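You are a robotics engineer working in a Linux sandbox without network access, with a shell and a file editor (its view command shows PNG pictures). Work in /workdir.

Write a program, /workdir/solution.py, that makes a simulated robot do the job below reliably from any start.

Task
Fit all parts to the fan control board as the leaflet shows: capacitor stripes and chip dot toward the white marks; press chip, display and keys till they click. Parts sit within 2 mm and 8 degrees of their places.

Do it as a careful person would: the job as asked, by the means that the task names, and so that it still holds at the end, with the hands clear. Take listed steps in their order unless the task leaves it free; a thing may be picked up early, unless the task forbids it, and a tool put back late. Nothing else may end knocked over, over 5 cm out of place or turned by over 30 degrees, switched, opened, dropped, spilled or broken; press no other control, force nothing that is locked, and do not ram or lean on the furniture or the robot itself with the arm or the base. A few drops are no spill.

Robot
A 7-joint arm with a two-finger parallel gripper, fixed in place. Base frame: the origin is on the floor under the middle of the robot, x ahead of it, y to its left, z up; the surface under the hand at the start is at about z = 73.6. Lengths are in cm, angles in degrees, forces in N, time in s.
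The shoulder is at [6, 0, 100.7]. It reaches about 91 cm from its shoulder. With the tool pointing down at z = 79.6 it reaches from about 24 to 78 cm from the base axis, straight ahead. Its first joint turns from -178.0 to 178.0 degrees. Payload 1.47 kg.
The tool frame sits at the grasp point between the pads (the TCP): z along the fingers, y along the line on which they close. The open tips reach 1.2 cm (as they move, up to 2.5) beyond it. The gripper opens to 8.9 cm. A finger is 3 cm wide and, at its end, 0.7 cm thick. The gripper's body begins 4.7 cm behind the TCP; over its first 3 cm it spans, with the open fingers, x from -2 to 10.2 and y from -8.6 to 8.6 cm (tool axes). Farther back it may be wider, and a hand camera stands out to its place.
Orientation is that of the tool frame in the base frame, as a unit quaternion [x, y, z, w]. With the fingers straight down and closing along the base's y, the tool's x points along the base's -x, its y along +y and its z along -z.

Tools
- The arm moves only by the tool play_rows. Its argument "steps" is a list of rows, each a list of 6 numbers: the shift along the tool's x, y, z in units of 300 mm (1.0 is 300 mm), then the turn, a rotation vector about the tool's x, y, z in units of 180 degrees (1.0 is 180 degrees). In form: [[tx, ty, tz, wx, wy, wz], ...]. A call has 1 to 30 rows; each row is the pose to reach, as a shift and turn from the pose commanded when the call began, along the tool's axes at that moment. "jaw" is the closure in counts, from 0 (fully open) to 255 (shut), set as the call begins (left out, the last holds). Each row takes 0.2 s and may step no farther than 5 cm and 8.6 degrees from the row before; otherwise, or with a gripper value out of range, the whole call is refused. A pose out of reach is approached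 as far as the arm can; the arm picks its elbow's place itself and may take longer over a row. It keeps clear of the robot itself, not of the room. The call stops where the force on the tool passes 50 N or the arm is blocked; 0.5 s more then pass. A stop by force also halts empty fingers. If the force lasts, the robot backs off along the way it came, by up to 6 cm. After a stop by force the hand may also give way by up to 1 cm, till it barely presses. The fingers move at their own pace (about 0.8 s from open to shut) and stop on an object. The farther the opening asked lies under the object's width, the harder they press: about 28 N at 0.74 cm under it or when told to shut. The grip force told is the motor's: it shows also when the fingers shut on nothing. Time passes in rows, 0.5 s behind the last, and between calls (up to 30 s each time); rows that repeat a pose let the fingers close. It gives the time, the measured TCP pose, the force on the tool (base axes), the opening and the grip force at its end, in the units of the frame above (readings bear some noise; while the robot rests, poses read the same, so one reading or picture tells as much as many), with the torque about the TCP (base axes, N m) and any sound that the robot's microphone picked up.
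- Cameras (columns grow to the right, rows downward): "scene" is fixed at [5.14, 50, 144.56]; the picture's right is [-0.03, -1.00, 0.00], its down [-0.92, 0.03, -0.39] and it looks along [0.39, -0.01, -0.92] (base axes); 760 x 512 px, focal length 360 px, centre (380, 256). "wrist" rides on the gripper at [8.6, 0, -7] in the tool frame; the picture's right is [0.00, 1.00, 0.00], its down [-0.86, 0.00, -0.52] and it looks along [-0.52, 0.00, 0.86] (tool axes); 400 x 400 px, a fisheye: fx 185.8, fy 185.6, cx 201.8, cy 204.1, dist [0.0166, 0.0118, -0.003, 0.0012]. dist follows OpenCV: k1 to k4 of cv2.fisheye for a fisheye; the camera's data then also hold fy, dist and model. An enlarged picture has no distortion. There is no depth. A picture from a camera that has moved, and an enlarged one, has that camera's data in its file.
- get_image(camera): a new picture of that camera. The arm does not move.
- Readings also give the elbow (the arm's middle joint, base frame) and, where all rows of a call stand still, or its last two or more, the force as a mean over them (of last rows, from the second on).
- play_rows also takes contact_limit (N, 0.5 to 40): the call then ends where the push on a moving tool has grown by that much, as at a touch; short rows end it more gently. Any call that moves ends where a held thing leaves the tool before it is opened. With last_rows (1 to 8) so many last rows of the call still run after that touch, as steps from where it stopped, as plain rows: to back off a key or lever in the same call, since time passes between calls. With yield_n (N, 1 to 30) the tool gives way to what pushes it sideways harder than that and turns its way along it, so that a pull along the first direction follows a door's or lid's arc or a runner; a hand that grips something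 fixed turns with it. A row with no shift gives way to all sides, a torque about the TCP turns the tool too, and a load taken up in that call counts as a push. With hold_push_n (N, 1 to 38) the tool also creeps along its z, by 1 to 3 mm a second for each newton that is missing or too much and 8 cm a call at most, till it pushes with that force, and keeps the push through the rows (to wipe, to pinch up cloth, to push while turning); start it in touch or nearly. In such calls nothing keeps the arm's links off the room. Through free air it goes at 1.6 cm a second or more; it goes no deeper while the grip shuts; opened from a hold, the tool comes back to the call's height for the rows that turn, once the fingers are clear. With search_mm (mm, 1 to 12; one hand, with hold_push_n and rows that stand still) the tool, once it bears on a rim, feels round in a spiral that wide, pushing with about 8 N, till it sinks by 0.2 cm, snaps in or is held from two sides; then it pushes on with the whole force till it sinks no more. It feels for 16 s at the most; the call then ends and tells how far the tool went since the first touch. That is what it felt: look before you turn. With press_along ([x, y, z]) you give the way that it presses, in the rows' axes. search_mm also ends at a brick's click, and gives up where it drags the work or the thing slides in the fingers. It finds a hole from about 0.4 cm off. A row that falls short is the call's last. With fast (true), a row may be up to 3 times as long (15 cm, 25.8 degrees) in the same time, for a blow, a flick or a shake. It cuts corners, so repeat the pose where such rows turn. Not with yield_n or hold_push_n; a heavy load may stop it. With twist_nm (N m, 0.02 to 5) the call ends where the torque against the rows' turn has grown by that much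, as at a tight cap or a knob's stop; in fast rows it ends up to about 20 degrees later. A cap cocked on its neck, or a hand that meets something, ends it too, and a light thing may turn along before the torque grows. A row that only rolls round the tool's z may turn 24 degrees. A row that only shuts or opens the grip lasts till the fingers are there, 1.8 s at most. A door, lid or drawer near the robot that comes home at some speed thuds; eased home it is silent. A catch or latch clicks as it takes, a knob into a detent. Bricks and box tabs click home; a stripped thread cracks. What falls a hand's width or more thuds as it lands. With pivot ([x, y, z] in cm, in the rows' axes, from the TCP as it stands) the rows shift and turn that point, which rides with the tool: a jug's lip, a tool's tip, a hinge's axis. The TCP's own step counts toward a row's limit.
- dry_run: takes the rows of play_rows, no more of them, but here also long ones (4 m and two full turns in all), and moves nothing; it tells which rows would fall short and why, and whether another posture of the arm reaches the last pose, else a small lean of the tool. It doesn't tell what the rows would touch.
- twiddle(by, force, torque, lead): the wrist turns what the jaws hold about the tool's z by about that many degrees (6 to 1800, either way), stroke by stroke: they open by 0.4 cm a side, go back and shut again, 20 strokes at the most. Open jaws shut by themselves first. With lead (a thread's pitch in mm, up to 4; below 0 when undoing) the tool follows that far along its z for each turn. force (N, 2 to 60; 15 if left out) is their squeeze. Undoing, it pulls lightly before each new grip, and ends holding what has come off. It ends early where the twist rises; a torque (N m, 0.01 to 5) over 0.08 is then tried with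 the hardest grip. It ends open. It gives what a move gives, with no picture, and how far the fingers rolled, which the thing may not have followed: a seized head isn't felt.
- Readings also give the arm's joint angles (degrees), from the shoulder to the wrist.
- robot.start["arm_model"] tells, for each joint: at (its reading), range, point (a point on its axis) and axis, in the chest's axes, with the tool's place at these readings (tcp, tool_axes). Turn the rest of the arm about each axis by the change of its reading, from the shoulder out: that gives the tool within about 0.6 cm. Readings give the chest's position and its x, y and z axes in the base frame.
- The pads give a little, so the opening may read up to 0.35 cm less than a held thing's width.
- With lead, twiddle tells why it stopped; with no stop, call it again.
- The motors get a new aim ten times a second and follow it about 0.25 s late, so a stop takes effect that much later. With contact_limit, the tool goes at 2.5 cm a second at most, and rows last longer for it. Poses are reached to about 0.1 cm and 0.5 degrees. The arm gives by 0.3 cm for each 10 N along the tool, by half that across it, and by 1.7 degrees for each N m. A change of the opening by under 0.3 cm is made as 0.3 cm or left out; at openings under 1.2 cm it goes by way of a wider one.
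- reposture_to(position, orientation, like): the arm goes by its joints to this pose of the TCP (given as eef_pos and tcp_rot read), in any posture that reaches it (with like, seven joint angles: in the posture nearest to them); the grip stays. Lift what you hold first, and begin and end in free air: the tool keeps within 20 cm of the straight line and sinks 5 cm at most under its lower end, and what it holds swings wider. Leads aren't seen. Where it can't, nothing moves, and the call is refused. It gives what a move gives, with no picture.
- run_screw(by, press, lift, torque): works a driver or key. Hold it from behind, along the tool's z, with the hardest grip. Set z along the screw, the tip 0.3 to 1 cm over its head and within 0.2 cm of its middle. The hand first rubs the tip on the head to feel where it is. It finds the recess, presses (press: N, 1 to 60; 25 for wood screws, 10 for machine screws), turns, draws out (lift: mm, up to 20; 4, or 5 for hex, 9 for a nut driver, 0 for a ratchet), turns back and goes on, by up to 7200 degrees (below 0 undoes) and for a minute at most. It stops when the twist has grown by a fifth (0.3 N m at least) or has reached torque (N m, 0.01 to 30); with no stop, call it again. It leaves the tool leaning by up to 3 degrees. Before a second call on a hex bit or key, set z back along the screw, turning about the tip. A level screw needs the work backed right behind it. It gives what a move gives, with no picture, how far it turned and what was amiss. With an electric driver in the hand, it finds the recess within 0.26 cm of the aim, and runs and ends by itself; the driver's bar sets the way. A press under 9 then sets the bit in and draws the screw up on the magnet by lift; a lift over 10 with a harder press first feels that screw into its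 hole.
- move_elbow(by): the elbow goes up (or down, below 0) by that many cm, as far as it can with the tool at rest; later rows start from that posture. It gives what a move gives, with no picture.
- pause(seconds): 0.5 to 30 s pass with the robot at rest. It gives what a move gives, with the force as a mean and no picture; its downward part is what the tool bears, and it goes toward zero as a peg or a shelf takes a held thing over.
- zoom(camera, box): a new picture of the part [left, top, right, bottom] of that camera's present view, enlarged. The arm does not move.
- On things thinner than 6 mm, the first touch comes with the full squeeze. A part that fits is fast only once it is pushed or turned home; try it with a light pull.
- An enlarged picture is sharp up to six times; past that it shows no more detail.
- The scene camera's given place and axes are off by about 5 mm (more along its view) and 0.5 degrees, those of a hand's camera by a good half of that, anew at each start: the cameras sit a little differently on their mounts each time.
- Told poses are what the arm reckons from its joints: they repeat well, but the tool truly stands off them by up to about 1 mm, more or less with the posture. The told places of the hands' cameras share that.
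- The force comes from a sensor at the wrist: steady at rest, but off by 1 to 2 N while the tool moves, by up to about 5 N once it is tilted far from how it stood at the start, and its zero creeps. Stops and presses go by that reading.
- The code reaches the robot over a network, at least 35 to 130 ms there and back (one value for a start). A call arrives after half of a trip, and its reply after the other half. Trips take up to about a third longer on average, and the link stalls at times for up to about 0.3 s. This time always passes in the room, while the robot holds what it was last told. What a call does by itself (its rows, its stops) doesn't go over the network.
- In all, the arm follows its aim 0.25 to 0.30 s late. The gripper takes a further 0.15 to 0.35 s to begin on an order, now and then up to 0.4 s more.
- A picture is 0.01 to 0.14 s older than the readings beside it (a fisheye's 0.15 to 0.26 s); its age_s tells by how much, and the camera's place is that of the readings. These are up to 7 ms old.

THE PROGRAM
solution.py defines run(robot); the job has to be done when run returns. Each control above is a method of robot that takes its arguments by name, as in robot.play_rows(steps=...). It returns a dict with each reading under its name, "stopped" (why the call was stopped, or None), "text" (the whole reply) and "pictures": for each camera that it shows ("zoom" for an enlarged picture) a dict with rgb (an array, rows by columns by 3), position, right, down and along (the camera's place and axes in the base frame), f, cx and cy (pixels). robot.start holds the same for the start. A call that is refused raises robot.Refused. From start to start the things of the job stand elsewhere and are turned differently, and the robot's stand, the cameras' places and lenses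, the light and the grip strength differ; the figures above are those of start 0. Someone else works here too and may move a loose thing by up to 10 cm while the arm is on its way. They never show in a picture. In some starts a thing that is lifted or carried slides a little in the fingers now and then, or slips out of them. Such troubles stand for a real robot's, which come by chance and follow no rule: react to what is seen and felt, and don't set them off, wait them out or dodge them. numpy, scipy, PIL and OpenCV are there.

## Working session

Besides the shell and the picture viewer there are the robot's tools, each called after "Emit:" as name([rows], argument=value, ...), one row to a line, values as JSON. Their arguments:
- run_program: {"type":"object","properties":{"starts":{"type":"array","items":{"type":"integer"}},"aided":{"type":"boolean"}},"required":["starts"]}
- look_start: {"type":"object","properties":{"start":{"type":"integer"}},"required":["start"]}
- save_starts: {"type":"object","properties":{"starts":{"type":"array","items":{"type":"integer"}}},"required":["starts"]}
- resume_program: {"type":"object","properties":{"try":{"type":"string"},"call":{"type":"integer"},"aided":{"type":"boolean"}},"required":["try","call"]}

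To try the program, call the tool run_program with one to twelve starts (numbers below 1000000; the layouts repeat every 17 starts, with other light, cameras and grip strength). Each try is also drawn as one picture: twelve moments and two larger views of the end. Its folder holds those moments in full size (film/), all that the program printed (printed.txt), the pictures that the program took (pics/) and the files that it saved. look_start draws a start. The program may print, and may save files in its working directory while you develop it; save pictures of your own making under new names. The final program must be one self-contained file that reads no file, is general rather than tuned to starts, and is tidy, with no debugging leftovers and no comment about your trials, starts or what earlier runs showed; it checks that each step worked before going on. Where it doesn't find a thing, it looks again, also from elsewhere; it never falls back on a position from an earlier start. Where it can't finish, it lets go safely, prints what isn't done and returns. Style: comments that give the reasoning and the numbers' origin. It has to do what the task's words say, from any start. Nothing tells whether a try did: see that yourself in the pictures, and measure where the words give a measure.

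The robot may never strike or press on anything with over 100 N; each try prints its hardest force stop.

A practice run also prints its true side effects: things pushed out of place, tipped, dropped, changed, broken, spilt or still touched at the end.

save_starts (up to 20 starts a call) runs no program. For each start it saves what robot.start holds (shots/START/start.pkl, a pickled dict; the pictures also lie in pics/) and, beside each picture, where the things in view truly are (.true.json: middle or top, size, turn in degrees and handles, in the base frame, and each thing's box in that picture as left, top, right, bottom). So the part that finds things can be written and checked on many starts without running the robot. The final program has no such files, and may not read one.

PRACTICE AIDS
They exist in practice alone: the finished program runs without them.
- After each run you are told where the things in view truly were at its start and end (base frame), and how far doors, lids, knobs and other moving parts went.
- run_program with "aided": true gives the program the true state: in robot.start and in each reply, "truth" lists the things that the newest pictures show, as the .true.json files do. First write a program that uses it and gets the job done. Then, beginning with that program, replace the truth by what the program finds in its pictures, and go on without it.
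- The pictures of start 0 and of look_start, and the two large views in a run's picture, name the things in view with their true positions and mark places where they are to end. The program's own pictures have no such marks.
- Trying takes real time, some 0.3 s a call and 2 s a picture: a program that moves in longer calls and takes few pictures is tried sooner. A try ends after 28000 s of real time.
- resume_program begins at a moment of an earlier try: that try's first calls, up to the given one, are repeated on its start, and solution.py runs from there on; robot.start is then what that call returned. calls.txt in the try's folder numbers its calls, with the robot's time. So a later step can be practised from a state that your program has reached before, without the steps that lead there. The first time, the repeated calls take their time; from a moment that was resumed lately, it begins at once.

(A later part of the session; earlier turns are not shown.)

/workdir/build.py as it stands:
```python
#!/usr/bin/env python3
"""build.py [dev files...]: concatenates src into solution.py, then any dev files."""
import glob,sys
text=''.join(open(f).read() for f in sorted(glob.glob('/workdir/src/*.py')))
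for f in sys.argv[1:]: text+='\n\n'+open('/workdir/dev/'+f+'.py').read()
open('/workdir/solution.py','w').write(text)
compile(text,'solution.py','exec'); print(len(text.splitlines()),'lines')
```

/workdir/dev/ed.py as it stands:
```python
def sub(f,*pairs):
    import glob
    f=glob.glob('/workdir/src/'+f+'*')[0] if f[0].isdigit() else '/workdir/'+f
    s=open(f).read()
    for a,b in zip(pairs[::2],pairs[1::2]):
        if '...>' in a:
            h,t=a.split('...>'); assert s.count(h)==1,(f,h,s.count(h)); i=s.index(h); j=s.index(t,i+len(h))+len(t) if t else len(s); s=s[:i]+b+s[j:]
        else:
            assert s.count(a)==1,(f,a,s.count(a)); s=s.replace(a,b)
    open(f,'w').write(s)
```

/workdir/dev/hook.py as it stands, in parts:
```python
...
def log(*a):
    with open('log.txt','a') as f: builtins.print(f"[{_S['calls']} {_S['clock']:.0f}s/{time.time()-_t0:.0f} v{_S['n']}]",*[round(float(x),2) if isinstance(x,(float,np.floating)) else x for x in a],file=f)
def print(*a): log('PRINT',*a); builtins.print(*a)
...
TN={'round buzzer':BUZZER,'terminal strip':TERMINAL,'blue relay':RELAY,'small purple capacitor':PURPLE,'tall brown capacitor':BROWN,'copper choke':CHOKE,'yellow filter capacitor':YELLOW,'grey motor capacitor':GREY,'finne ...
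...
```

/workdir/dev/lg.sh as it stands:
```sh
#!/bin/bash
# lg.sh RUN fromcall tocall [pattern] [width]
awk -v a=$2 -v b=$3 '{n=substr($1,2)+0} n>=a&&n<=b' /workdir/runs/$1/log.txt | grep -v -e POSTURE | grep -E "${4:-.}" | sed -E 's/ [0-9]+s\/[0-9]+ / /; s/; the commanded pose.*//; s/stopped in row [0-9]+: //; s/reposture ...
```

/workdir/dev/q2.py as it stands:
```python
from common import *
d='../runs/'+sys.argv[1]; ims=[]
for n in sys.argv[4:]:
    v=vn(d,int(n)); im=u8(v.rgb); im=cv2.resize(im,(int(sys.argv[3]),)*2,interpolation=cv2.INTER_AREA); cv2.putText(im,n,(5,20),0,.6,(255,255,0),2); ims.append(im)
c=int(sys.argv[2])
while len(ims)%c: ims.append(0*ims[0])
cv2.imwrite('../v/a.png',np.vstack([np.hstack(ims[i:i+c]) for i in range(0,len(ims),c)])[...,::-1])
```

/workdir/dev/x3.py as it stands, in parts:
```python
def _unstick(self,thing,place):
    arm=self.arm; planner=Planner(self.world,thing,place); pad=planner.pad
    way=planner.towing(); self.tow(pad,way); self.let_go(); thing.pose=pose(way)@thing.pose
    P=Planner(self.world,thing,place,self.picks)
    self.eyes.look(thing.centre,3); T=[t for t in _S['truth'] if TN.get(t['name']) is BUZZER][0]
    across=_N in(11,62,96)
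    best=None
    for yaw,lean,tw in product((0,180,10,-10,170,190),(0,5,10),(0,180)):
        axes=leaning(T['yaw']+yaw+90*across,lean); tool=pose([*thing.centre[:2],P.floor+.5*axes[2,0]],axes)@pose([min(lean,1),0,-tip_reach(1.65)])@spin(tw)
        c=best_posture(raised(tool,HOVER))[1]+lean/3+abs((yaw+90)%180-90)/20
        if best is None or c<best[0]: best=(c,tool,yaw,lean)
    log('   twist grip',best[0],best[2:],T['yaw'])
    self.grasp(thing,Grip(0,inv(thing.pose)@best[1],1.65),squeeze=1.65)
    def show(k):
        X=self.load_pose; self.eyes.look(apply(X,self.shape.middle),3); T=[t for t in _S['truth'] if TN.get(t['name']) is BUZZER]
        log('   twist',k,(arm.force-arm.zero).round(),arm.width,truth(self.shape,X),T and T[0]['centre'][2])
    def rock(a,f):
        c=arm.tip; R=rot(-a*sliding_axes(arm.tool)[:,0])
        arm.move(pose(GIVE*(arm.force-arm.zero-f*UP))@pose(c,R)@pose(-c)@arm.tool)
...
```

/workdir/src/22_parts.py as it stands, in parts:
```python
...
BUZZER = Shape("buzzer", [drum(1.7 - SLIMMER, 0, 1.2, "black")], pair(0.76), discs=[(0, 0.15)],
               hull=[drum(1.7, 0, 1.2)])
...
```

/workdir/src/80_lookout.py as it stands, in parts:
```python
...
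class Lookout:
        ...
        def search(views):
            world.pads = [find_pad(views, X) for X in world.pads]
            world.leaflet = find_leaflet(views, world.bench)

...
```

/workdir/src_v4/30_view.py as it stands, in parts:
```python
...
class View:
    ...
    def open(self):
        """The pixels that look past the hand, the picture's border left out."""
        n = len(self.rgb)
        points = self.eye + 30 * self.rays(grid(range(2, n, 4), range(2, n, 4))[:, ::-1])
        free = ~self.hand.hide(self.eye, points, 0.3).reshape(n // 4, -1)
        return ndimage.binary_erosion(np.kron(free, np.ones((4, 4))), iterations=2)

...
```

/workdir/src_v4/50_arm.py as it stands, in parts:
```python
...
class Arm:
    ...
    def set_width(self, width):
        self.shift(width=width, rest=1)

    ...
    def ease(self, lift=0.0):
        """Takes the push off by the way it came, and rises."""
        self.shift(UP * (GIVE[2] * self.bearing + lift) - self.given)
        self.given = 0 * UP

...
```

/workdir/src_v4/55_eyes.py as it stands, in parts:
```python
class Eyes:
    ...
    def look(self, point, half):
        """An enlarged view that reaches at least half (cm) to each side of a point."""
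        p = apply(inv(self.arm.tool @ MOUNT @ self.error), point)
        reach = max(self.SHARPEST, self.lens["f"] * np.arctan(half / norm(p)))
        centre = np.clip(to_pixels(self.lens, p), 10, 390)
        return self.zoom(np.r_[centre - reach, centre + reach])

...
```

Emit:
run_program(starts=[11,28,45,62,79,96], aided=true)

```text
start 11: the program ran to its end; ended at 235 s after 187 calls; force stops 0; side effects: none; picture: runs/033_start11/film.png
truly, at the start (base frame, cm): fan control board middle [39.4, 49.1, 76.1], turned -45.0 degrees; round buzzer middle [23.6, 76.8, 75.8], turned -135.0 degrees; terminal strip middle [15.3, 69.5, 76.0], turned -45.0 degrees; blue relay middle [19.1, 73.3, 76.0], turned -45.0 degrees; blue relay middle [22.8, 69.5, 76.0], turned -45.0 degrees; blue relay middle [26.6, 65.8, 76.0], turned -45.0 degrees; small purple capacitor middle [59.8, 32.4, 76.2], turned 135.0 degrees; small purple capacitor middle [63.6, 28.7, 76.2], turned -45.0 degrees; tall brown capacitor middle [54.7, 41.2, 74.9], turned 40.0 degrees; tall brown capacitor middle [56.1, 36.2, 76.5], turned 135.0 degrees; yellow filter capacitor middle [6.2, 78.4, 74.6], turned 106.0 degrees; copper choke middle [34.4, 66.0, 74.9], turned 83.0 degrees; finned board cooler middle [37.7, 26.3, 74.9], turned -58.0 degrees; grey motor capacitor middle [44.0, 32.6, 74.8], turned -46.0 degrees; small transformer middle [2.2, 72.2, 75.7], turned 17.0 degrees; long chip middle [22.8, 62.0, 75.5], turned -45.0 degrees
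truly, at the end (base frame, cm): fan control board middle [39.5, 49.0, 76.1], turned -45.0 degrees; round buzzer middle [18.8, 70.0, 75.8], turned -122.0 degrees; terminal strip middle [12.5, 60.7, 76.0], turned -32.0 degrees; blue relay middle [15.3, 65.4, 76.0], turned -32.0 degrees; blue relay middle [19.8, 62.6, 76.0], turned -32.0 degrees; blue relay middle [24.3, 59.8, 76.0], turned -32.0 degrees; small purple capacitor middle [59.8, 32.4, 76.2], turned 135.0 degrees; small purple capacitor middle [63.6, 28.7, 76.2], turned -45.0 degrees; tall brown capacitor middle [54.7, 41.2, 74.9], turned 40.0 degrees; tall brown capacitor middle [56.1, 36.2, 76.5], turned 135.0 degrees; yellow filter capacitor middle [6.2, 78.4, 74.6], turned 106.0 degrees; copper choke middle [34.4, 66.0, 74.9], turned 83.0 degrees; finned board cooler middle [37.7, 26.3, 74.9], turned -58.0 degrees; grey motor capacitor middle [44.0, 32.6, 74.8], turned -46.0 degrees; small transformer middle [2.2, 72.2, 75.7], turned 17.0 degrees; long chip middle [21.5, 55.1, 75.5], turned -32.0 degrees
buzzer: it slipped out of the fingers
CRASH

start 28: the program ran to its end; ended at 227 s after 191 calls; force stops 0; side effects: none; picture: runs/033_start28/film.png
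truly, at the start (base frame, cm): fan control board middle [39.4, 49.1, 76.1], turned -45.0 degrees; round buzzer middle [23.6, 76.8, 75.8], turned -135.0 degrees; terminal strip middle [15.3, 69.5, 76.0], turned -45.0 degrees; blue relay middle [19.1, 73.3, 76.0], turned -45.0 degrees; blue relay middle [22.8, 69.5, 76.0], turned -45.0 degrees; blue relay middle [26.6, 65.8, 76.0], turned -45.0 degrees; small purple capacitor middle [59.8, 32.4, 76.2], turned 135.0 degrees; small purple capacitor middle [63.6, 28.7, 76.2], turned -45.0 degrees; tall brown capacitor middle [54.7, 41.2, 74.9], turned 40.0 degrees; tall brown capacitor middle [56.1, 36.2, 76.5], turned 135.0 degrees; yellow filter capacitor middle [6.2, 78.4, 74.6], turned 106.0 degrees; copper choke middle [34.4, 66.0, 74.8], turned 83.0 degrees; finned board cooler middle [37.7, 26.3, 74.9], turned -58.0 degrees; grey motor capacitor middle [44.0, 32.6, 74.8], turned -46.0 degrees; small transformer middle [2.2, 72.2, 75.7], turned 17.0 degrees; long chip middle [22.8, 62.0, 75.5], turned -45.0 degrees
truly, at the end (base frame, cm): fan control board middle [39.5, 49.0, 76.1], turned -45.0 degrees; round buzzer middle [16.6, 69.5, 75.8], turned -114.0 degrees; blue relay middle [13.8, 64.4, 76.0], turned -24.0 degrees; blue relay middle [18.6, 62.3, 76.0], turned -24.0 degrees; blue relay middle [23.5, 60.2, 76.0], turned -24.0 degrees; small purple capacitor middle [59.8, 32.4, 76.2], turned 135.0 degrees; small purple capacitor middle [63.6, 28.7, 76.2], turned -45.0 degrees; tall brown capacitor middle [54.7, 41.2, 74.9], turned 40.0 degrees; tall brown capacitor middle [56.1, 36.2, 76.5], turned 135.0 degrees; yellow filter capacitor middle [6.2, 78.4, 74.6], turned 106.0 degrees; copper choke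 middle [34.4, 66.0, 74.8], turned 83.0 degrees; finned board cooler middle [37.7, 26.3, 74.9], turned -58.0 degrees; grey motor capacitor middle [44.0, 32.6, 74.8], turned -46.0 degrees; small transformer middle [2.2, 72.2, 75.7], turned 17.0 degrees; long chip middle [21.3, 55.2, 75.5], turned -23.0 degrees; two-digit display middle [16.5, 57.4, 75.7], turned -24.0 degrees
buzzer: it slipped out of the fingers
CRASH

start 45: the program ran to its end; ended at 170 s after 122 calls; force stops 0; side effects: none; picture: runs/033_start45/film.png
truly, at the start (base frame, cm): fan control board middle [39.4, 49.1, 75.3], turned -45.0 degrees; round buzzer middle [23.6, 76.8, 75.1], turned -135.0 degrees; terminal strip middle [15.3, 69.5, 75.2], turned -45.0 degrees; blue relay middle [19.1, 73.3, 75.2], turned -45.0 degrees; blue relay middle [22.8, 69.5, 75.2], turned -45.0 degrees; blue relay middle [26.6, 65.8, 75.2], turned -45.0 degrees; small purple capacitor middle [59.8, 32.4, 75.5], turned 135.0 degrees; small purple capacitor middle [63.6, 28.7, 75.5], turned -45.0 degrees; tall brown capacitor middle [54.7, 41.2, 74.1], turned 40.0 degrees; tall brown capacitor middle [56.1, 36.2, 75.8], turned 135.0 degrees; yellow filter capacitor middle [6.2, 78.4, 73.9], turned 106.0 degrees; copper choke middle [34.4, 66.0, 74.1], turned 83.0 degrees; finned board cooler middle [37.7, 26.3, 74.1], turned -58.0 degrees; grey motor capacitor middle [44.0, 32.6, 74.0], turned -46.0 degrees; small transformer middle [2.2, 72.2, 75.0], turned 17.0 degrees; long chip middle [22.8, 62.0, 74.8], turned -45.0 degrees
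truly, at the end (base frame, cm): fan control board middle [39.4, 49.1, 75.3], turned -45.0 degrees; round buzzer middle [19.8, 74.1, 75.1], turned -120.0 degrees; terminal strip middle [13.8, 64.8, 75.2], turned -30.0 degrees; blue relay middle [16.4, 69.4, 75.2], turned -29.0 degrees; blue relay middle [21.1, 66.8, 75.2], turned -30.0 degrees; blue relay middle [25.6, 64.2, 75.2], turned -30.0 degrees; small purple capacitor middle [59.8, 32.4, 75.5], turned 135.0 degrees; small purple capacitor middle [63.6, 28.7, 75.5], turned -45.0 degrees; tall brown capacitor middle [54.7, 41.2, 74.1], turned 40.0 degrees; tall brown capacitor middle [56.1, 36.2, 75.8], turned 135.0 degrees; yellow filter capacitor middle [6.2, 78.4, 73.9], turned 106.0 degrees; copper choke middle [34.4, 66.0, 74.1], turned 83.0 degrees; finned board cooler middle [37.7, 26.3, 74.1], turned -58.0 degrees; grey motor capacitor middle [44.0, 32.6, 74.0], turned -46.0 degrees; small transformer middle [2.2, 72.2, 75.0], turned 17.0 degrees; long chip middle [22.9, 59.4, 74.8], turned -30.0 degrees
buzzer: it slipped out of the fingers
CRASH

start 62: the program ran to its end; ended at 258 s after 155 calls; force stops 0; side effects: none; picture: runs/033_start62/film.png
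truly, at the start (base frame, cm): fan control board middle [39.4, 49.1, 75.7], turned -45.0 degrees; round buzzer middle [23.6, 76.8, 75.4], turned -135.0 degrees; terminal strip middle [15.3, 69.5, 75.6], turned -45.0 degrees; blue relay middle [19.1, 73.3, 75.6], turned -45.0 degrees; blue relay middle [22.8, 69.5, 75.6], turned -45.0 degrees; blue relay middle [26.6, 65.8, 75.6], turned -45.0 degrees; small purple capacitor middle [59.8, 32.4, 75.8], turned 135.0 degrees; small purple capacitor middle [63.6, 28.7, 75.8], turned -45.0 degrees; tall brown capacitor middle [54.7, 41.2, 74.5], turned 40.0 degrees; tall brown capacitor middle [56.1, 36.2, 76.1], turned 135.0 degrees; yellow filter capacitor middle [6.2, 78.4, 74.2], turned 106.0 degrees; copper choke middle [34.4, 66.0, 74.4], turned 83.0 degrees; finned board cooler middle [37.7, 26.3, 74.5], turned -58.0 degrees; grey motor capacitor middle [44.0, 32.6, 74.4], turned -46.0 degrees; small transformer middle [2.2, 72.2, 75.3], turned 17.0 degrees; long chip middle [22.8, 62.0, 75.1], turned -45.0 degrees
truly, at the end (base frame, cm): fan control board middle [39.4, 49.1, 75.7], turned -45.0 degrees; round buzzer middle [17.4, 73.8, 75.4], turned -122.0 degrees; terminal strip middle [11.4, 64.5, 75.6], turned -32.0 degrees; blue relay middle [14.2, 69.1, 75.6], turned -32.0 degrees; blue relay middle [18.8, 66.3, 75.6], turned -32.0 degrees; blue relay middle [23.3, 63.5, 75.6], turned -32.0 degrees; small purple capacitor middle [59.8, 32.4, 75.8], turned 135.0 degrees; small purple capacitor middle [63.6, 28.7, 75.8], turned -45.0 degrees; tall brown capacitor middle [54.7, 41.2, 74.5], turned 40.0 degrees; tall brown capacitor middle [56.1, 36.2, 76.1], turned 135.0 degrees; yellow filter capacitor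 middle [6.2, 78.4, 74.2], turned 106.0 degrees; copper choke middle [34.4, 66.0, 74.4], turned 83.0 degrees; finned board cooler middle [37.7, 26.3, 74.5], turned -58.0 degrees; grey motor capacitor middle [44.0, 32.6, 74.4], turned -46.0 degrees; small transformer middle [2.2, 72.2, 75.3], turned 17.0 degrees; long chip middle [20.4, 59.0, 75.1], turned -32.0 degrees
buzzer: it slipped out of the fingers
CRASH

start 79: the program ran to its end; ended at 159 s after 124 calls; force stops 0; side effects: none; picture: runs/033_start79/film.png
truly, at the start (base frame, cm): fan control board middle [39.4, 49.1, 76.3], turned -45.0 degrees; round buzzer middle [23.6, 76.8, 76.0], turned -135.0 degrees; terminal strip middle [15.3, 69.5, 76.2], turned -45.0 degrees; blue relay middle [19.1, 73.3, 76.2], turned -45.0 degrees; blue relay middle [22.8, 69.5, 76.2], turned -45.0 degrees; blue relay middle [26.6, 65.8, 76.2], turned -45.0 degrees; small purple capacitor middle [59.8, 32.4, 76.4], turned 135.0 degrees; small purple capacitor middle [63.6, 28.7, 76.4], turned -45.0 degrees; tall brown capacitor middle [54.7, 41.2, 75.1], turned 40.0 degrees; tall brown capacitor middle [56.1, 36.2, 76.7], turned 135.0 degrees; yellow filter capacitor middle [6.2, 78.4, 74.8], turned 106.0 degrees; copper choke middle [34.4, 66.0, 75.0], turned 83.0 degrees; finned board cooler middle [37.7, 26.3, 75.1], turned -58.0 degrees; grey motor capacitor middle [44.0, 32.6, 75.0], turned -46.0 degrees; small transformer middle [2.2, 72.2, 75.9], turned 17.0 degrees; long chip middle [22.8, 62.0, 75.7], turned -45.0 degrees
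truly, at the end (base frame, cm): fan control board middle [39.4, 49.1, 76.3], turned -45.0 degrees; round buzzer middle [17.1, 70.8, 76.0], turned -113.0 degrees; blue relay middle [19.2, 63.6, 76.2], turned -22.0 degrees; blue relay middle [24.1, 61.6, 76.2], turned -23.0 degrees; small purple capacitor middle [59.8, 32.4, 76.4], turned 135.0 degrees; small purple capacitor middle [63.6, 28.7, 76.4], turned -45.0 degrees; tall brown capacitor middle [54.7, 41.2, 75.1], turned 40.0 degrees; tall brown capacitor middle [56.1, 36.2, 76.7], turned 135.0 degrees; yellow filter capacitor middle [6.2, 78.4, 74.8], turned 106.0 degrees; copper choke middle [34.4, 66.0, 75.0], turned 83.0 degrees; finned board cooler middle [37.7, 26.3, 75.1], turned -58.0 degrees; grey motor capacitor middle [44.0, 32.6, 75.0], turned -46.0 degrees; small transformer middle [2.2, 72.2, 75.9], turned 17.0 degrees; long chip middle [22.0, 56.6, 75.7], turned -23.0 degrees; two-digit display middle [17.2, 58.6, 75.9], turned -21.0 degrees; red key cap middle [25.6, 44.4, 74.8], turned -37.0 degrees
buzzer: it slipped out of the fingers
CRASH

start 96: the program ran to its end; ended at 179 s after 157 calls; force stops 0; side effects: none; picture: runs/033_start96/film.png
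truly, at the start (base frame, cm): fan control board middle [39.4, 49.1, 76.2], turned -45.0 degrees; round buzzer middle [23.6, 76.8, 75.9], turned -135.0 degrees; terminal strip middle [15.3, 69.5, 76.1], turned -45.0 degrees; blue relay middle [19.1, 73.3, 76.1], turned -45.0 degrees; blue relay middle [22.8, 69.5, 76.1], turned -45.0 degrees; blue relay middle [26.6, 65.8, 76.1], turned -45.0 degrees; small purple capacitor middle [59.8, 32.4, 76.3], turned 135.0 degrees; small purple capacitor middle [63.6, 28.7, 76.3], turned -45.0 degrees; tall brown capacitor middle [54.7, 41.2, 75.0], turned 40.0 degrees; tall brown capacitor middle [56.1, 36.2, 76.6], turned 135.0 degrees; yellow filter capacitor middle [6.2, 78.4, 74.7], turned 106.0 degrees; copper choke middle [34.4, 66.0, 74.9], turned 83.0 degrees; finned board cooler middle [37.7, 26.3, 75.0], turned -58.0 degrees; grey motor capacitor middle [44.0, 32.6, 74.9], turned -46.0 degrees; small transformer middle [2.2, 72.2, 75.8], turned 17.0 degrees; long chip middle [22.8, 62.0, 75.6], turned -45.0 degrees
truly, at the end (base frame, cm): fan control board middle [39.5, 49.0, 76.2], turned -45.0 degrees; round buzzer middle [19.2, 70.2, 75.9], turned -123.0 degrees; terminal strip middle [12.7, 61.2, 76.1], turned -33.0 degrees; blue relay middle [15.5, 65.8, 76.1], turned -33.0 degrees; blue relay middle [20.0, 62.8, 76.1], turned -33.0 degrees; blue relay middle [24.4, 59.8, 76.1], turned -33.0 degrees; small purple capacitor middle [59.8, 32.4, 76.3], turned 135.0 degrees; small purple capacitor middle [63.6, 28.7, 76.3], turned -45.0 degrees; tall brown capacitor middle [54.7, 41.2, 75.0], turned 40.0 degrees; tall brown capacitor middle [56.1, 36.2, 76.6], turned 135.0 degrees; yellow filter capacitor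 middle [6.2, 78.4, 74.7], turned 106.0 degrees; copper choke middle [34.4, 66.0, 74.9], turned 83.0 degrees; finned board cooler middle [37.7, 26.3, 75.0], turned -58.0 degrees; grey motor capacitor middle [44.0, 32.6, 74.9], turned -46.0 degrees; small transformer middle [2.2, 72.2, 75.8], turned 17.0 degrees; long chip middle [21.5, 55.4, 75.6], turned -33.0 degrees
buzzer: it slipped out of the fingers
CRASH
```

```bash
cd /workdir/dev && for s in 11 28 62 96; do echo == $s; ./lg.sh 033_start$s 60 200 "twist|stopped" 150 | sed -E 's/^[0-9]+ v([0-9]+)\] twist/\1/; s/T\[[^]]*\]//' | head -12 | paste - - ; done; python3 q2.py 033_start96 4 300 31 33 36 40
```

```text
== 11
31 grip 2.07 (180, 5) -124.0	33 0 [-. -. 7.] 1.67  tilt 0/2 yaw -111 75.8
34 1 [-1. -1. 10.] 1.8  tilt 0/15 yaw -110 75.8	35 2 [-. -. 7.] 1.67  tilt 0/2 yaw -112 75.8
36 3 [-1. -1. 11.] 1.85  tilt 0/15 yaw -110 75.8	37 4 [-. -. 6.] 1.67  tilt 0/2 yaw -112 75.8
38 5 [-1. -1. 11.] 1.85  tilt 0/15 yaw -111 75.8	39 6 [-. -. 7.] 1.67  tilt 0/2 yaw -112 75.8
40 7 [-1. -1. 11.] 1.85  tilt 0/15 yaw -112 75.8	41 8 [-1. 1. 5.] .0  tilt 0/2 yaw -116 75.8
170 v41] play_rows heard None stopped the held thing left the tool	42 9 [. 1. 9.] .0  tilt 0/14 yaw -117 75.8
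== 28
31 grip 1.89 (180, 5) -124.0	33 0 [-. -1. 10.] 1.77  tilt 1/8 yaw -111 75.8
34 1 [-1. . 9.] 1.71  tilt 3/8 yaw -109 75.9	35 2 [-. -1. 9.] 1.71  tilt 4/9 yaw -110 75.9
36 3 [-1. . 9.] 1.71  tilt 3/8 yaw -109 75.9	37 4 [-. -1. 10.] 1.71  tilt 5/9 yaw -110 75.9
38 5 [-. . 9.] 1.71  tilt 3/8 yaw -109 75.9	39 6 [-. -. 8.] 1.77  tilt 1/9 yaw -110 75.8
40 7 [-1. . 9.] 1.71  tilt 3/8 yaw -109 75.9	41 8 [-. -1. 9.] 1.71  tilt 4/9 yaw -110 75.9
42 9 [-1. . 9.] 1.71  tilt 3/8 yaw -108 75.9	181 v43] play_rows heard None stopped the held thing left the tool
== 62
31 grip 1.97 (180, 5) -136.0	33 0 [. -. 10.] 1.68  tilt 0/2 yaw -20 75.4
34 1 [-. -1. 11.] 1.73  tilt 0/4 yaw -20 75.4	35 2 [-1. -1. 11.] 1.73  tilt 0/6 yaw -21 75.4
36 3 [-. -1. 10.] 1.75  tilt 0/7 yaw -19 75.4	37 4 [-. -1. 10.] 1.8  tilt 0/10 yaw -18 75.4
38 5 [-1. -1. 11.] 1.8  tilt 0/12 yaw -17 75.4	39 6 [-1. -1. 12.] 1.8  tilt 0/14 yaw -16 75.4
40 7 [-. -1. 11.] 1.8  tilt 0/16 yaw -16 75.4	41 8 [-. -1. 11.] 1.8  tilt 0/18 yaw -15 75.4
42 9 [-. -1. 10.] 1.8  tilt 0/20 yaw -16 75.4	43 10 [-1. -1. 7.] .0  tilt 0/22 yaw -19 75.4
== 96
31 grip 2.05 (180, 5) -124.0	33 0 [-. -2. 34.] 1.68  tilt 0/0 yaw -110 75.9
109 v33] play_rows heard None stopped the arm was blocked	34 1 [-. -. 3.] 1.68  tilt 0/0 yaw -111 75.9
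35 2 [-. -. 5.] 1.68  tilt 0/0 yaw -111 75.9	36 3 [-. -. 7.] 1.68  tilt 0/0 yaw -111 75.9
37 4 [-. . 9.] 1.68  tilt 0/0 yaw -111 75.9	38 5 [-1. -1. 11.] 1.68  tilt 0/1 yaw -111 75.9
39 6 [-1. -1. 11.] 1.68  tilt 0/1 yaw -111 75.9	40 7 [-. -. 13.] 1.68  tilt 0/1 yaw -111 75.9
41 8 [-. -. 14.] 1.68  tilt 0/1 yaw -111 75.9	42 9 [-. -. 15.] 1.68  tilt 0/1 yaw -112 75.9
```

View /workdir/v/a.png

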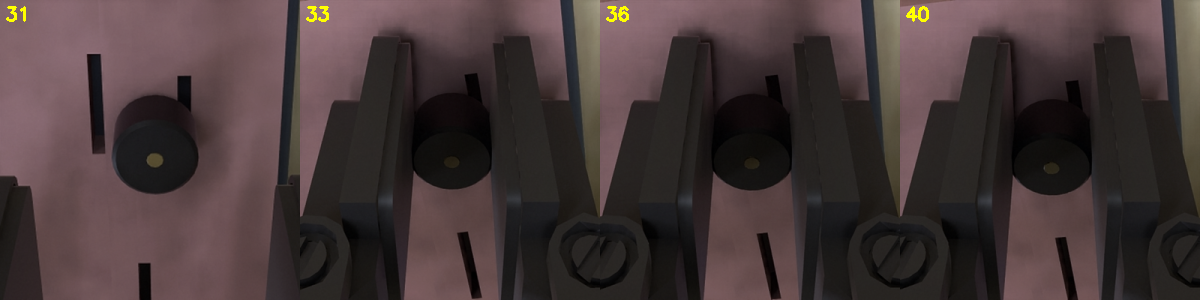

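```bash
cd /workdir/dev && python3 - <<'E'
from ed import sub
sub('dev/x3.py',"    across=_N in(11,62,96)\n","    across=_N in(62,96)\n","    if _N in(11,28):...>            if arm.width<1: break\n    arm.ease()",'''    for _ in range(3): rock(0,4)
    s=1; tilt=0
    for k in range(30):
        self.eyes.look(arm.tip,3); t=[t for t in _S['truth'] if TN.get(t['name']) is BUZZER][0]['tilt']
        if t>35: break
        if k%3==0: show(k)
        arm.set_width(3.6)
        if _N==45 and k%5==4 and t<8:
            s=-s
            for _ in range(8): rock(3*s,3)
        while tilt<t+(8 if _N==11 else 12): rock(3*s,3); tilt+=3
        rock(0,2)
        arm.set_width(0)
        if arm.width<1: break
    arm.ease()''')
E
cd ..; python3 build.py hook x2 x3
```

```text
2919 lines
```

Emit:
run_program(starts=[11,28], aided=true)

```text
start 11: the program ran to its end; ended at 343 s after 273 calls; force stops 0; side effects: none; picture: runs/034_start11/film.png
truly, at the start (base frame, cm): fan control board middle [39.4, 49.1, 76.1], turned -45.0 degrees; round buzzer middle [23.6, 76.8, 75.8], turned -135.0 degrees; terminal strip middle [15.3, 69.5, 76.0], turned -45.0 degrees; blue relay middle [19.1, 73.3, 76.0], turned -45.0 degrees; blue relay middle [22.8, 69.5, 76.0], turned -45.0 degrees; blue relay middle [26.6, 65.8, 76.0], turned -45.0 degrees; small purple capacitor middle [59.8, 32.4, 76.2], turned 135.0 degrees; small purple capacitor middle [63.6, 28.7, 76.2], turned -45.0 degrees; tall brown capacitor middle [54.7, 41.2, 74.9], turned 40.0 degrees; tall brown capacitor middle [56.1, 36.2, 76.5], turned 135.0 degrees; yellow filter capacitor middle [6.2, 78.4, 74.6], turned 106.0 degrees; copper choke middle [34.4, 66.0, 74.9], turned 83.0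 degrees; finned board cooler middle [37.7, 26.3, 74.9], turned -58.0 degrees; grey motor capacitor middle [44.0, 32.6, 74.8], turned -46.0 degrees; small transformer middle [2.2, 72.2, 75.7], turned 17.0 degrees; long chip middle [22.8, 62.0, 75.5], turned -45.0 degrees
truly, at the end (base frame, cm): fan control board middle [39.5, 49.0, 76.1], turned -45.0 degrees; round buzzer middle [20.0, 74.8, 75.8], turned -124.0 degrees; terminal strip middle [14.8, 64.9, 76.0], turned -34.0 degrees; blue relay middle [17.8, 69.4, 76.0], turned -35.0 degrees; blue relay middle [22.2, 66.4, 76.0], turned -38.0 degrees; blue relay middle [26.6, 63.4, 76.0], turned -34.0 degrees; small purple capacitor middle [59.8, 32.4, 76.2], turned 135.0 degrees; small purple capacitor middle [63.6, 28.7, 76.2], turned -45.0 degrees; tall brown capacitor middle [54.7, 41.2, 74.9], turned 40.0 degrees; tall brown capacitor middle [56.1, 36.2, 76.5], turned 135.0 degrees; yellow filter capacitor middle [6.2, 78.4, 74.6], turned 106.0 degrees; copper choke middle [35.0, 65.6, 74.8], turned 83.0 degrees; finned board cooler middle [37.7, 26.3, 74.9], turned -58.0 degrees; grey motor capacitor middle [44.0, 32.6, 74.8], turned -46.0 degrees; small transformer middle [2.2, 72.2, 75.7], turned 17.0 degrees; long chip middle [23.6, 59.0, 75.5], turned -33.0 degrees
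buzzer: it slipped out of the fingers
CRASH

start 28: the program ran to its end; ended at 325 s after 274 calls; force stops 0; side effects: none; picture: runs/034_start28/film.png
truly, at the start (base frame, cm): fan control board middle [39.4, 49.1, 76.1], turned -45.0 degrees; round buzzer middle [23.6, 76.8, 75.8], turned -135.0 degrees; terminal strip middle [15.3, 69.5, 76.0], turned -45.0 degrees; blue relay middle [19.1, 73.3, 76.0], turned -45.0 degrees; blue relay middle [22.8, 69.5, 76.0], turned -45.0 degrees; blue relay middle [26.6, 65.8, 76.0], turned -45.0 degrees; small purple capacitor middle [59.8, 32.4, 76.2], turned 135.0 degrees; small purple capacitor middle [63.6, 28.7, 76.2], turned -45.0 degrees; tall brown capacitor middle [54.7, 41.2, 74.9], turned 40.0 degrees; tall brown capacitor middle [56.1, 36.2, 76.5], turned 135.0 degrees; yellow filter capacitor middle [6.2, 78.4, 74.6], turned 106.0 degrees; copper choke middle [34.4, 66.0, 74.8], turned 83.0 degrees; finned board cooler middle [37.7, 26.3, 74.9], turned -58.0 degrees; grey motor capacitor middle [44.0, 32.6, 74.8], turned -46.0 degrees; small transformer middle [2.2, 72.2, 75.7], turned 17.0 degrees; long chip middle [22.8, 62.0, 75.5], turned -45.0 degrees
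truly, at the end (base frame, cm): fan control board middle [39.5, 49.0, 76.1], turned -45.0 degrees; round buzzer middle [19.2, 73.0, 75.8], turned -123.0 degrees; terminal strip middle [13.8, 63.2, 76.0], turned -34.0 degrees; blue relay middle [16.8, 67.8, 76.0], turned -32.0 degrees; blue relay middle [21.2, 64.9, 76.0], turned -34.0 degrees; blue relay middle [25.6, 62.0, 76.0], turned -35.0 degrees; small purple capacitor middle [59.8, 32.4, 76.2], turned 135.0 degrees; small purple capacitor middle [63.6, 28.7, 76.2], turned -45.0 degrees; tall brown capacitor middle [54.7, 41.2, 74.9], turned 40.0 degrees; tall brown capacitor middle [56.1, 36.2, 76.5], turned 135.0 degrees; yellow filter capacitor middle [6.2, 78.4, 74.6], turned 106.0 degrees; copper choke middle [34.5, 66.0, 74.8], turned 81.0 degrees; finned board cooler middle [37.7, 26.3, 74.9], turned -58.0 degrees; grey motor capacitor middle [44.0, 32.6, 74.8], turned -46.0 degrees; small transformer middle [2.2, 72.2, 75.7], turned 17.0 degrees; long chip middle [22.7, 57.5, 75.5], turned -33.0 degrees
buzzer: it slipped out of the fingers
CRASH
```

```bash
cd /workdir/dev && cat > z.py <<'E'
import re,glob
for f in sorted(glob.glob('../runs/0*/log.txt')):
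    r=f.split('/')[2]
    if not 12<=int(r[:3])<=21 and r[:3]!='029': continue
    L=open(f).read().split('\n'); part=''
    for i,l in enumerate(L):
        if '=====' in l: part=l.split('=====')[1].split('(')[0].strip()
        if 'left the tool' in l:
            t=int(l.split()[1].split('s')[0]); nxt=[m for m in L[i:i+80] if ' id ' in m and part in m and float(re.search(r'\] ([0-9.]+) '+part,m).group(1))>.48]
            d=''
            if nxt: d=f"found +{int(nxt[0].split()[1].split('s')[0])-t}s"
            th=[int(m.split()[1].split('s')[0])-t for m in L[i:i+60] if 'thud' in m]
            print(r[:3]+'_'+r[9:],part[:8],l.split()[3][:4],d,th or '')
E
python3 z.py | paste - - - ; grep -n -B3 -A3 "left the tool" ../runs/029_start44/log.txt | cut -c1-200 | head -16;
```

```text
019_9 buzzer repo found +79s 	019_9 buzzer PRIN found +79s 	019_9 buzzer repo found +77s [351]
019_9 buzzer PRIN found +77s [351]	021_12 chip play found +79s 	021_12 chip PRIN found +79s 
021_14 grey cap repo  	021_14 grey cap PRIN  	029_39 yellow c repo found +71s 
029_39 yellow c PRIN found +71s 	029_42 yellow c repo found +16s 	029_42 yellow c PRIN found +16s 
029_42 yellow c repo found +14s 	029_42 yellow c PRIN found +14s 	029_44 white ke repo  [46]
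029_44 white ke PRIN  [46]	029_44 yellow c repo found +16s 	029_44 yellow c PRIN found +16s 
029_44 yellow c play found +17s 	029_45 chip repo found +285s 	029_45 chip PRIN found +285s 
029_45 buzzer play found +19s 	029_45 buzzer play found +19s 	029_45 buzzer play found +20s 
029_49 grey cap play found +15s 	029_50 chip play found +16s 	029_50 chip play found +99s 
59-[376 474s/708 v146]   plan r55 t0 -> seat c1.4 w1.2 lean0/0 tip[-0.  -0.   0.2] y[ 0.5  -0.87 -0.  ]
60-[380 479s/713 v147]   confirm [ 0.02 -0.02  0.  ] rate 0.68 T-
61-[388 490s/729 v148]   load [0.01 0.03 0.01] [-0. -0.  0.] w 1.24 20.4 sup 0.8 T-
62:[389 494s/734 v148]     reposture_to heard None stopped the held thing left the tool; the commanded pose is now the measured one
63:[389 494s/734 v148] PRINT white key: stopped on the way (the held thing left the tool; the commanded pose is now the measured one)
64-[394 499s/744 v150]   board True [ 0.01  0.02 -0.  ] 0.02
65-[402 505s/756 v154]   review chip True 0.25
66-[411 516s/778 v157]  id [154, 155, 156] [38.29 39.56 77.25] 0.3 grey capacitor True T[  5.52 -24.16  -0.72] tilt 90/180 yaw 77
--
444-[2497 3033s/5507 v890]   confirm [ 0.01 -0.01  0.  ] rate 0.72 T[-0.04  0.02  0.01] tilt 90/90 yaw -0
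445-[2505 3044s/5522 v891]   load [ 0.03 -0.   -0.  ] [-0.  2. -0.] w 2.59 22.2 sup 0.83 T[-0.06 -0.03  0.08] tilt 90/92 yaw 0
446-[2506 3046s/5525 v891] POSTURE [ 75.51   6.92  -0.09 135.33  -2.74  37.8  -81.95] [73.6, 7.3, 2.1, 135.0, -0.6, 37.7, 76.1]
447:[2506 3046s/5525 v891]     reposture_to heard None stopped the held thing left the tool; the commanded pose is now the measured one
448:[2506 3046s/5525 v891] PRINT yellow capacitor: stopped on the way (the held thing left the tool; the commanded pose is now the measured one)
449-[2517 3062s/5543 v894]  id [891, 892, 893] [16.86 42.16 74.38] 0.65 yellow capacitor True T[-0.05  0.02  0.04] tilt 90/90 yaw 0
450-[2517 3062s/5543 v894]   haul
```

```bash
cd /workdir && sed -n '386,392p' runs/029_start44/calls.txt | cut -c1-260; cat src/55_eyes.py; sed -n 1,141p src/30_view.py | grep -v '^$' | head -120; cat dev/res.py
```

```text
386 489.2 s play_rows
387 490.5 s pause
388 490.5 s zoom
389 493.8 s reposture_to
390 495.0 s pause
391 498.0 s reposture_to
392 499.3 s pause


class Eyes:
    """The wrist camera, with its mounting error and colour cast taken out once known."""

    SHARPEST = 33  # half the side of the box that is enlarged six times

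    def __init__(self, arm):
        self.arm = arm
        self.lens = arm.robot.get_image(camera="wrist")["pictures"]["wrist"]
        self.error, self.gains = pose(), np.ones(3, np.float32)

    def zoom(self, corners):
        self.arm.settle()
        corners = np.clip(np.round(corners), 0, 400).astype(int).tolist()
        picture = self.arm.robot.zoom(camera="wrist", box=corners)["pictures"]["zoom"]
        ends, gripper, _ = hand_solids(self.arm.width)
        return View(picture["rgb"] * self.gains, picture, camera_pose(picture) @ self.error,
                    Bodies([(self.arm.tool, ends + gripper)]))

    def frames(self, tool, point):
        """Whether the camera has the point well inside its picture, above the finger tips."""
        u, v = to_pixels(self.lens, apply(inv(tool @ MOUNT), point)) - 200
        return v < 0 and np.hypot(u, v) < 155

    def look(self, point, half):
        """An enlarged view that reaches at least half (cm) to each side of a point."""
        p = apply(inv(self.arm.tool @ MOUNT @ self.error), point)
        reach = max(self.SHARPEST, self.lens["f"] * np.arctan(half / norm(p)))
        centre = np.clip(to_pixels(self.lens, p), 10, 390)
        return self.zoom(np.r_[centre - reach, centre + reach])

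    def vantage(self, eye, point, bodies, twists=(0, 45, -45, 90, -90, 140, -140)):
        """A free tool pose that puts the camera at the eye with the point in view, or None."""
        for twist, lean in product(twists, (0, 15, 30, 45)):
            axes = leaning(azimuth_of(point), lean, twist)
            tool = pose(eye - axes @ MOUNT[:3, 3], axes)
            if self.frames(tool, point):
                joints, strain = best_posture(tool)
                if strain < 1.5 and self.arm.gap(bodies, joints) > 2.0:
                    return tool
        return None
# ---------------------------------------------------------------------------
# Pictures
# ---------------------------------------------------------------------------
def camera_pose(picture):
    u, _, v = np.linalg.svd(np.array([picture[k] for k in ("right", "down", "along")]).T)
    return pose(picture["position"], u @ v)
def to_pixels(lens, p):
    """Camera-frame points to array indices (the told centres count from the corner)."""
    if lens.get("model") == "fisheye":
        radius = np.hypot(p[..., 0], p[..., 1]) + 1e-9
        angle = np.arctan2(radius, p[..., 2])
        gain = angle * np.polyval([*lens["dist"][::-1], 1], angle ** 2) / radius
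    else:
        gain = 1 / np.maximum(p[..., 2], 1e-3)
    return (p[..., :2] * gain[..., None] * [lens["f"], lens.get("fy", lens["f"])]
            + [lens["cx"] - 0.5, lens["cy"] - 0.5])
def sample(image, pixels):
    """Bilinear samples at a two-dimensional array of pixel places."""
    return cv2.remap(image, pixels.astype(np.float32), None, cv2.INTER_LINEAR,
                     borderMode=cv2.BORDER_REPLICATE)
def blur(image, sigma):
    return cv2.GaussianBlur(image, (0, 0), sigma)
def tones(rgb):
    """Log brightness, log red/green and log blue/green: shade changes only the first."""
    r, g, b = np.moveaxis(np.log(np.asarray(rgb, np.float32) + 12), -1, 0)
    return np.stack([(r + g + b) / 3, r - g, b - g], -1)
class View:
    """A white-balanced picture, its camera, and the hand that blocks part of it."""
    # Brightness and two colour differences; the latter weigh more, as shadows lack them.
    OPPONENT = np.array([[0.33, 0.34, 0.33], [1.0, -1.0, 0.0], [-0.4, -0.4, 0.8]], np.float32)
    def __init__(self, rgb, lens, camera, hand, valid=None):
        self.rgb, self.lens, self.hand = rgb, lens, hand
        self.valid = np.ones(rgb.shape[:2], bool) if valid is None else valid
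        self.set_camera(camera)
    def set_camera(self, camera):
        self.camera, self.eye, self.inverse = camera, camera[:3, 3], inv(camera)
    def project(self, points):
        return to_pixels(self.lens, apply(self.inverse, points))
    def rays(self, pixels):
        flat = (np.asarray(pixels) + 0.5 - [self.lens["cx"], self.lens["cy"]]) / self.lens["f"]
        return flat @ self.camera[:3, :2].T + self.camera[:3, 2]
    def on_plane(self, pixels, height):
        rays = self.rays(pixels)
        return self.eye + rays * (height - self.eye[2]) / rays[..., 2:]
    def scale(self, point):
        """Pixels per cm at a point."""
        return self.lens["f"] / max(apply(self.inverse, point)[2], 1.0)
    def shows(self, points, others=None):
        """Which points lie in the picture, clear of the hand and of other bodies."""
        rows, columns = self.valid.shape
        u, v = np.round(np.clip(self.project(points), -1, 9999)).astype(int).T
        seen = (u > 1) & (v > 1) & (u < columns - 2) & (v < rows - 2)
        seen[seen] = self.valid[v[seen], u[seen]]
        for bodies, grow in ((self.hand, 0.0), (others, -0.04)):
            if bodies is not None and bodies.count and seen.any():
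                seen[seen] = ~bodies.hide(self.eye, points[seen], grow)
        return seen
    @cached_property
    def open(self):
        """The pixels that look past the hand, the picture's border left out."""
        n = len(self.rgb)
        points = self.eye + 30 * self.rays(grid(range(2, n, 4), range(2, n, 4))[:, ::-1])
        free = ~self.hand.hide(self.eye, points, 0.3).reshape(n // 4, -1)
        return ndimage.binary_erosion(np.kron(free, np.ones((4, 4))), iterations=2)
    def from_above(self, centre, half, scale):
        """The same picture as if the camera had looked straight down.
        A square of the level plane through the centre fills it at the given pixels
        per cm, so a thing that slides on that plane only shifts in the picture.
        """
        n = 2 * round(half * scale) + 1
        offset = (self.eye - centre) * scale
        lens = {"f": offset[2], "cx": n / 2 + offset[0], "cy": n / 2 - offset[1]}
        flat = View(np.zeros((n, n, 3)), lens, pose(self.eye, rot([180, 0, 0])), None)
        points = flat.on_plane(grid(range(n), range(n))[:, ::-1], centre[2])
        shrink = self.lens["f"] / norm(self.eye - centre) / scale
        source = blur(self.rgb, 0.4 * shrink) if shrink > 1.3 else self.rgb
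        flat.rgb = sample(source, self.project(points).reshape(n, n, 2))
        coarse = points.reshape(n, n, 3)[1::3, 1::3]
        seen = self.shows(coarse.reshape(-1, 3)).reshape(coarse.shape[:2]).astype(np.uint8)
        flat.valid = cv2.erode(cv2.resize(seen, (n, n)), np.ones((5, 5))) > 0
        return flat
    @cached_property
    def brightness(self):
        return np.median(tones(self.rgb[self.open][::7])[:, 0]) if self.open.any() else 5.0
    def tones_at(self, points):
        return tones(sample(self.rgb, self.project(points)[None])[0]) - [self.brightness, 0, 0]
    @cached_property
    def slopes(self):
        """Entries xx, xy and yy of the colour gradient's outer product."""
        image = blur(self.rgb @ self.OPPONENT.T, 0.8)
        dx, dy = (cv2.Scharr(image, cv2.CV_32F, *way, scale=1 / 32) for way in ((1, 0), (0, 1)))
        return np.stack([(dx * dx).sum(2), (dx * dy).sum(2), (dy * dy).sum(2)], -1)
    @cached_property
    def grain(self):
        """The gradient that noise and plain texture give."""
        strength = np.sqrt(self.slopes[..., 0] + self.slopes[..., 2])[self.valid]
        return max(np.percentile(strength, 40), 0.4) if strength.size else 1.0
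    @cached_property
    def streaks(self):
        """How much each pixel stands out from the 0.6 cm around it, as a pin does (0 to 1)."""
        image = np.clip(self.rgb, 0, 255).astype(np.uint8)
        scale = self.lens["f"] / 21  # pixels per cm in a close view
        detail = blur(np.float32(image) - cv2.medianBlur(image, int(0.6 * scale) | 1), 0.8)
        strength = ((detail @ self.OPPONENT.T) ** 2).sum(2)
        return blur(strength / (strength + 30 * np.median(strength) + 30), 0.035 * scale)
    def slope_across(self, pixels, normals):
        """Gradient along each row's normal, less what belongs to edges that run otherwise."""
        xx, xy, yy = np.moveaxis(sample(self.slopes, pixels), -1, 0)
        nx, ny = normals.T[:, :, None]
        across = np.maximum(xx * nx * nx + 2 * xy * nx * ny + yy * ny * ny, 0)
        return np.sqrt(across) * (across / (xx + yy + 1e-6)) ** 2
def _resume(self):
    d=pickle.load(open(open('/workdir/dev/resume.txt').read().strip(),'rb')); BY={s.name:s for s in PARTS}
    w=World(d['pads'],d['board'],d['leaflet'],d['table']); w.clutter=[Solid(*s) for s in d['clutter']]; w.fitted={min((p for _,p in SEATS),key=lambda p:norm(X[:3,3]-p)):(BY[s],X) for s,X in d['fitted']}
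    w.things=[Thing(a,BY[b],c) for a,b,c,e in d['things']]; w.patches=[Patch(*p) for p in d['patches']]
    self.world,self.calibrated=w,True; self.eyes.error,self.eyes.gains=d['error'],d['gains']
    for k in('find_furniture','calibrate','survey'): setattr(self,k,lambda k=k:delattr(self,k))
trace(Lookout,'__init__',None,lambda r,s,*a:_resume(s))
```

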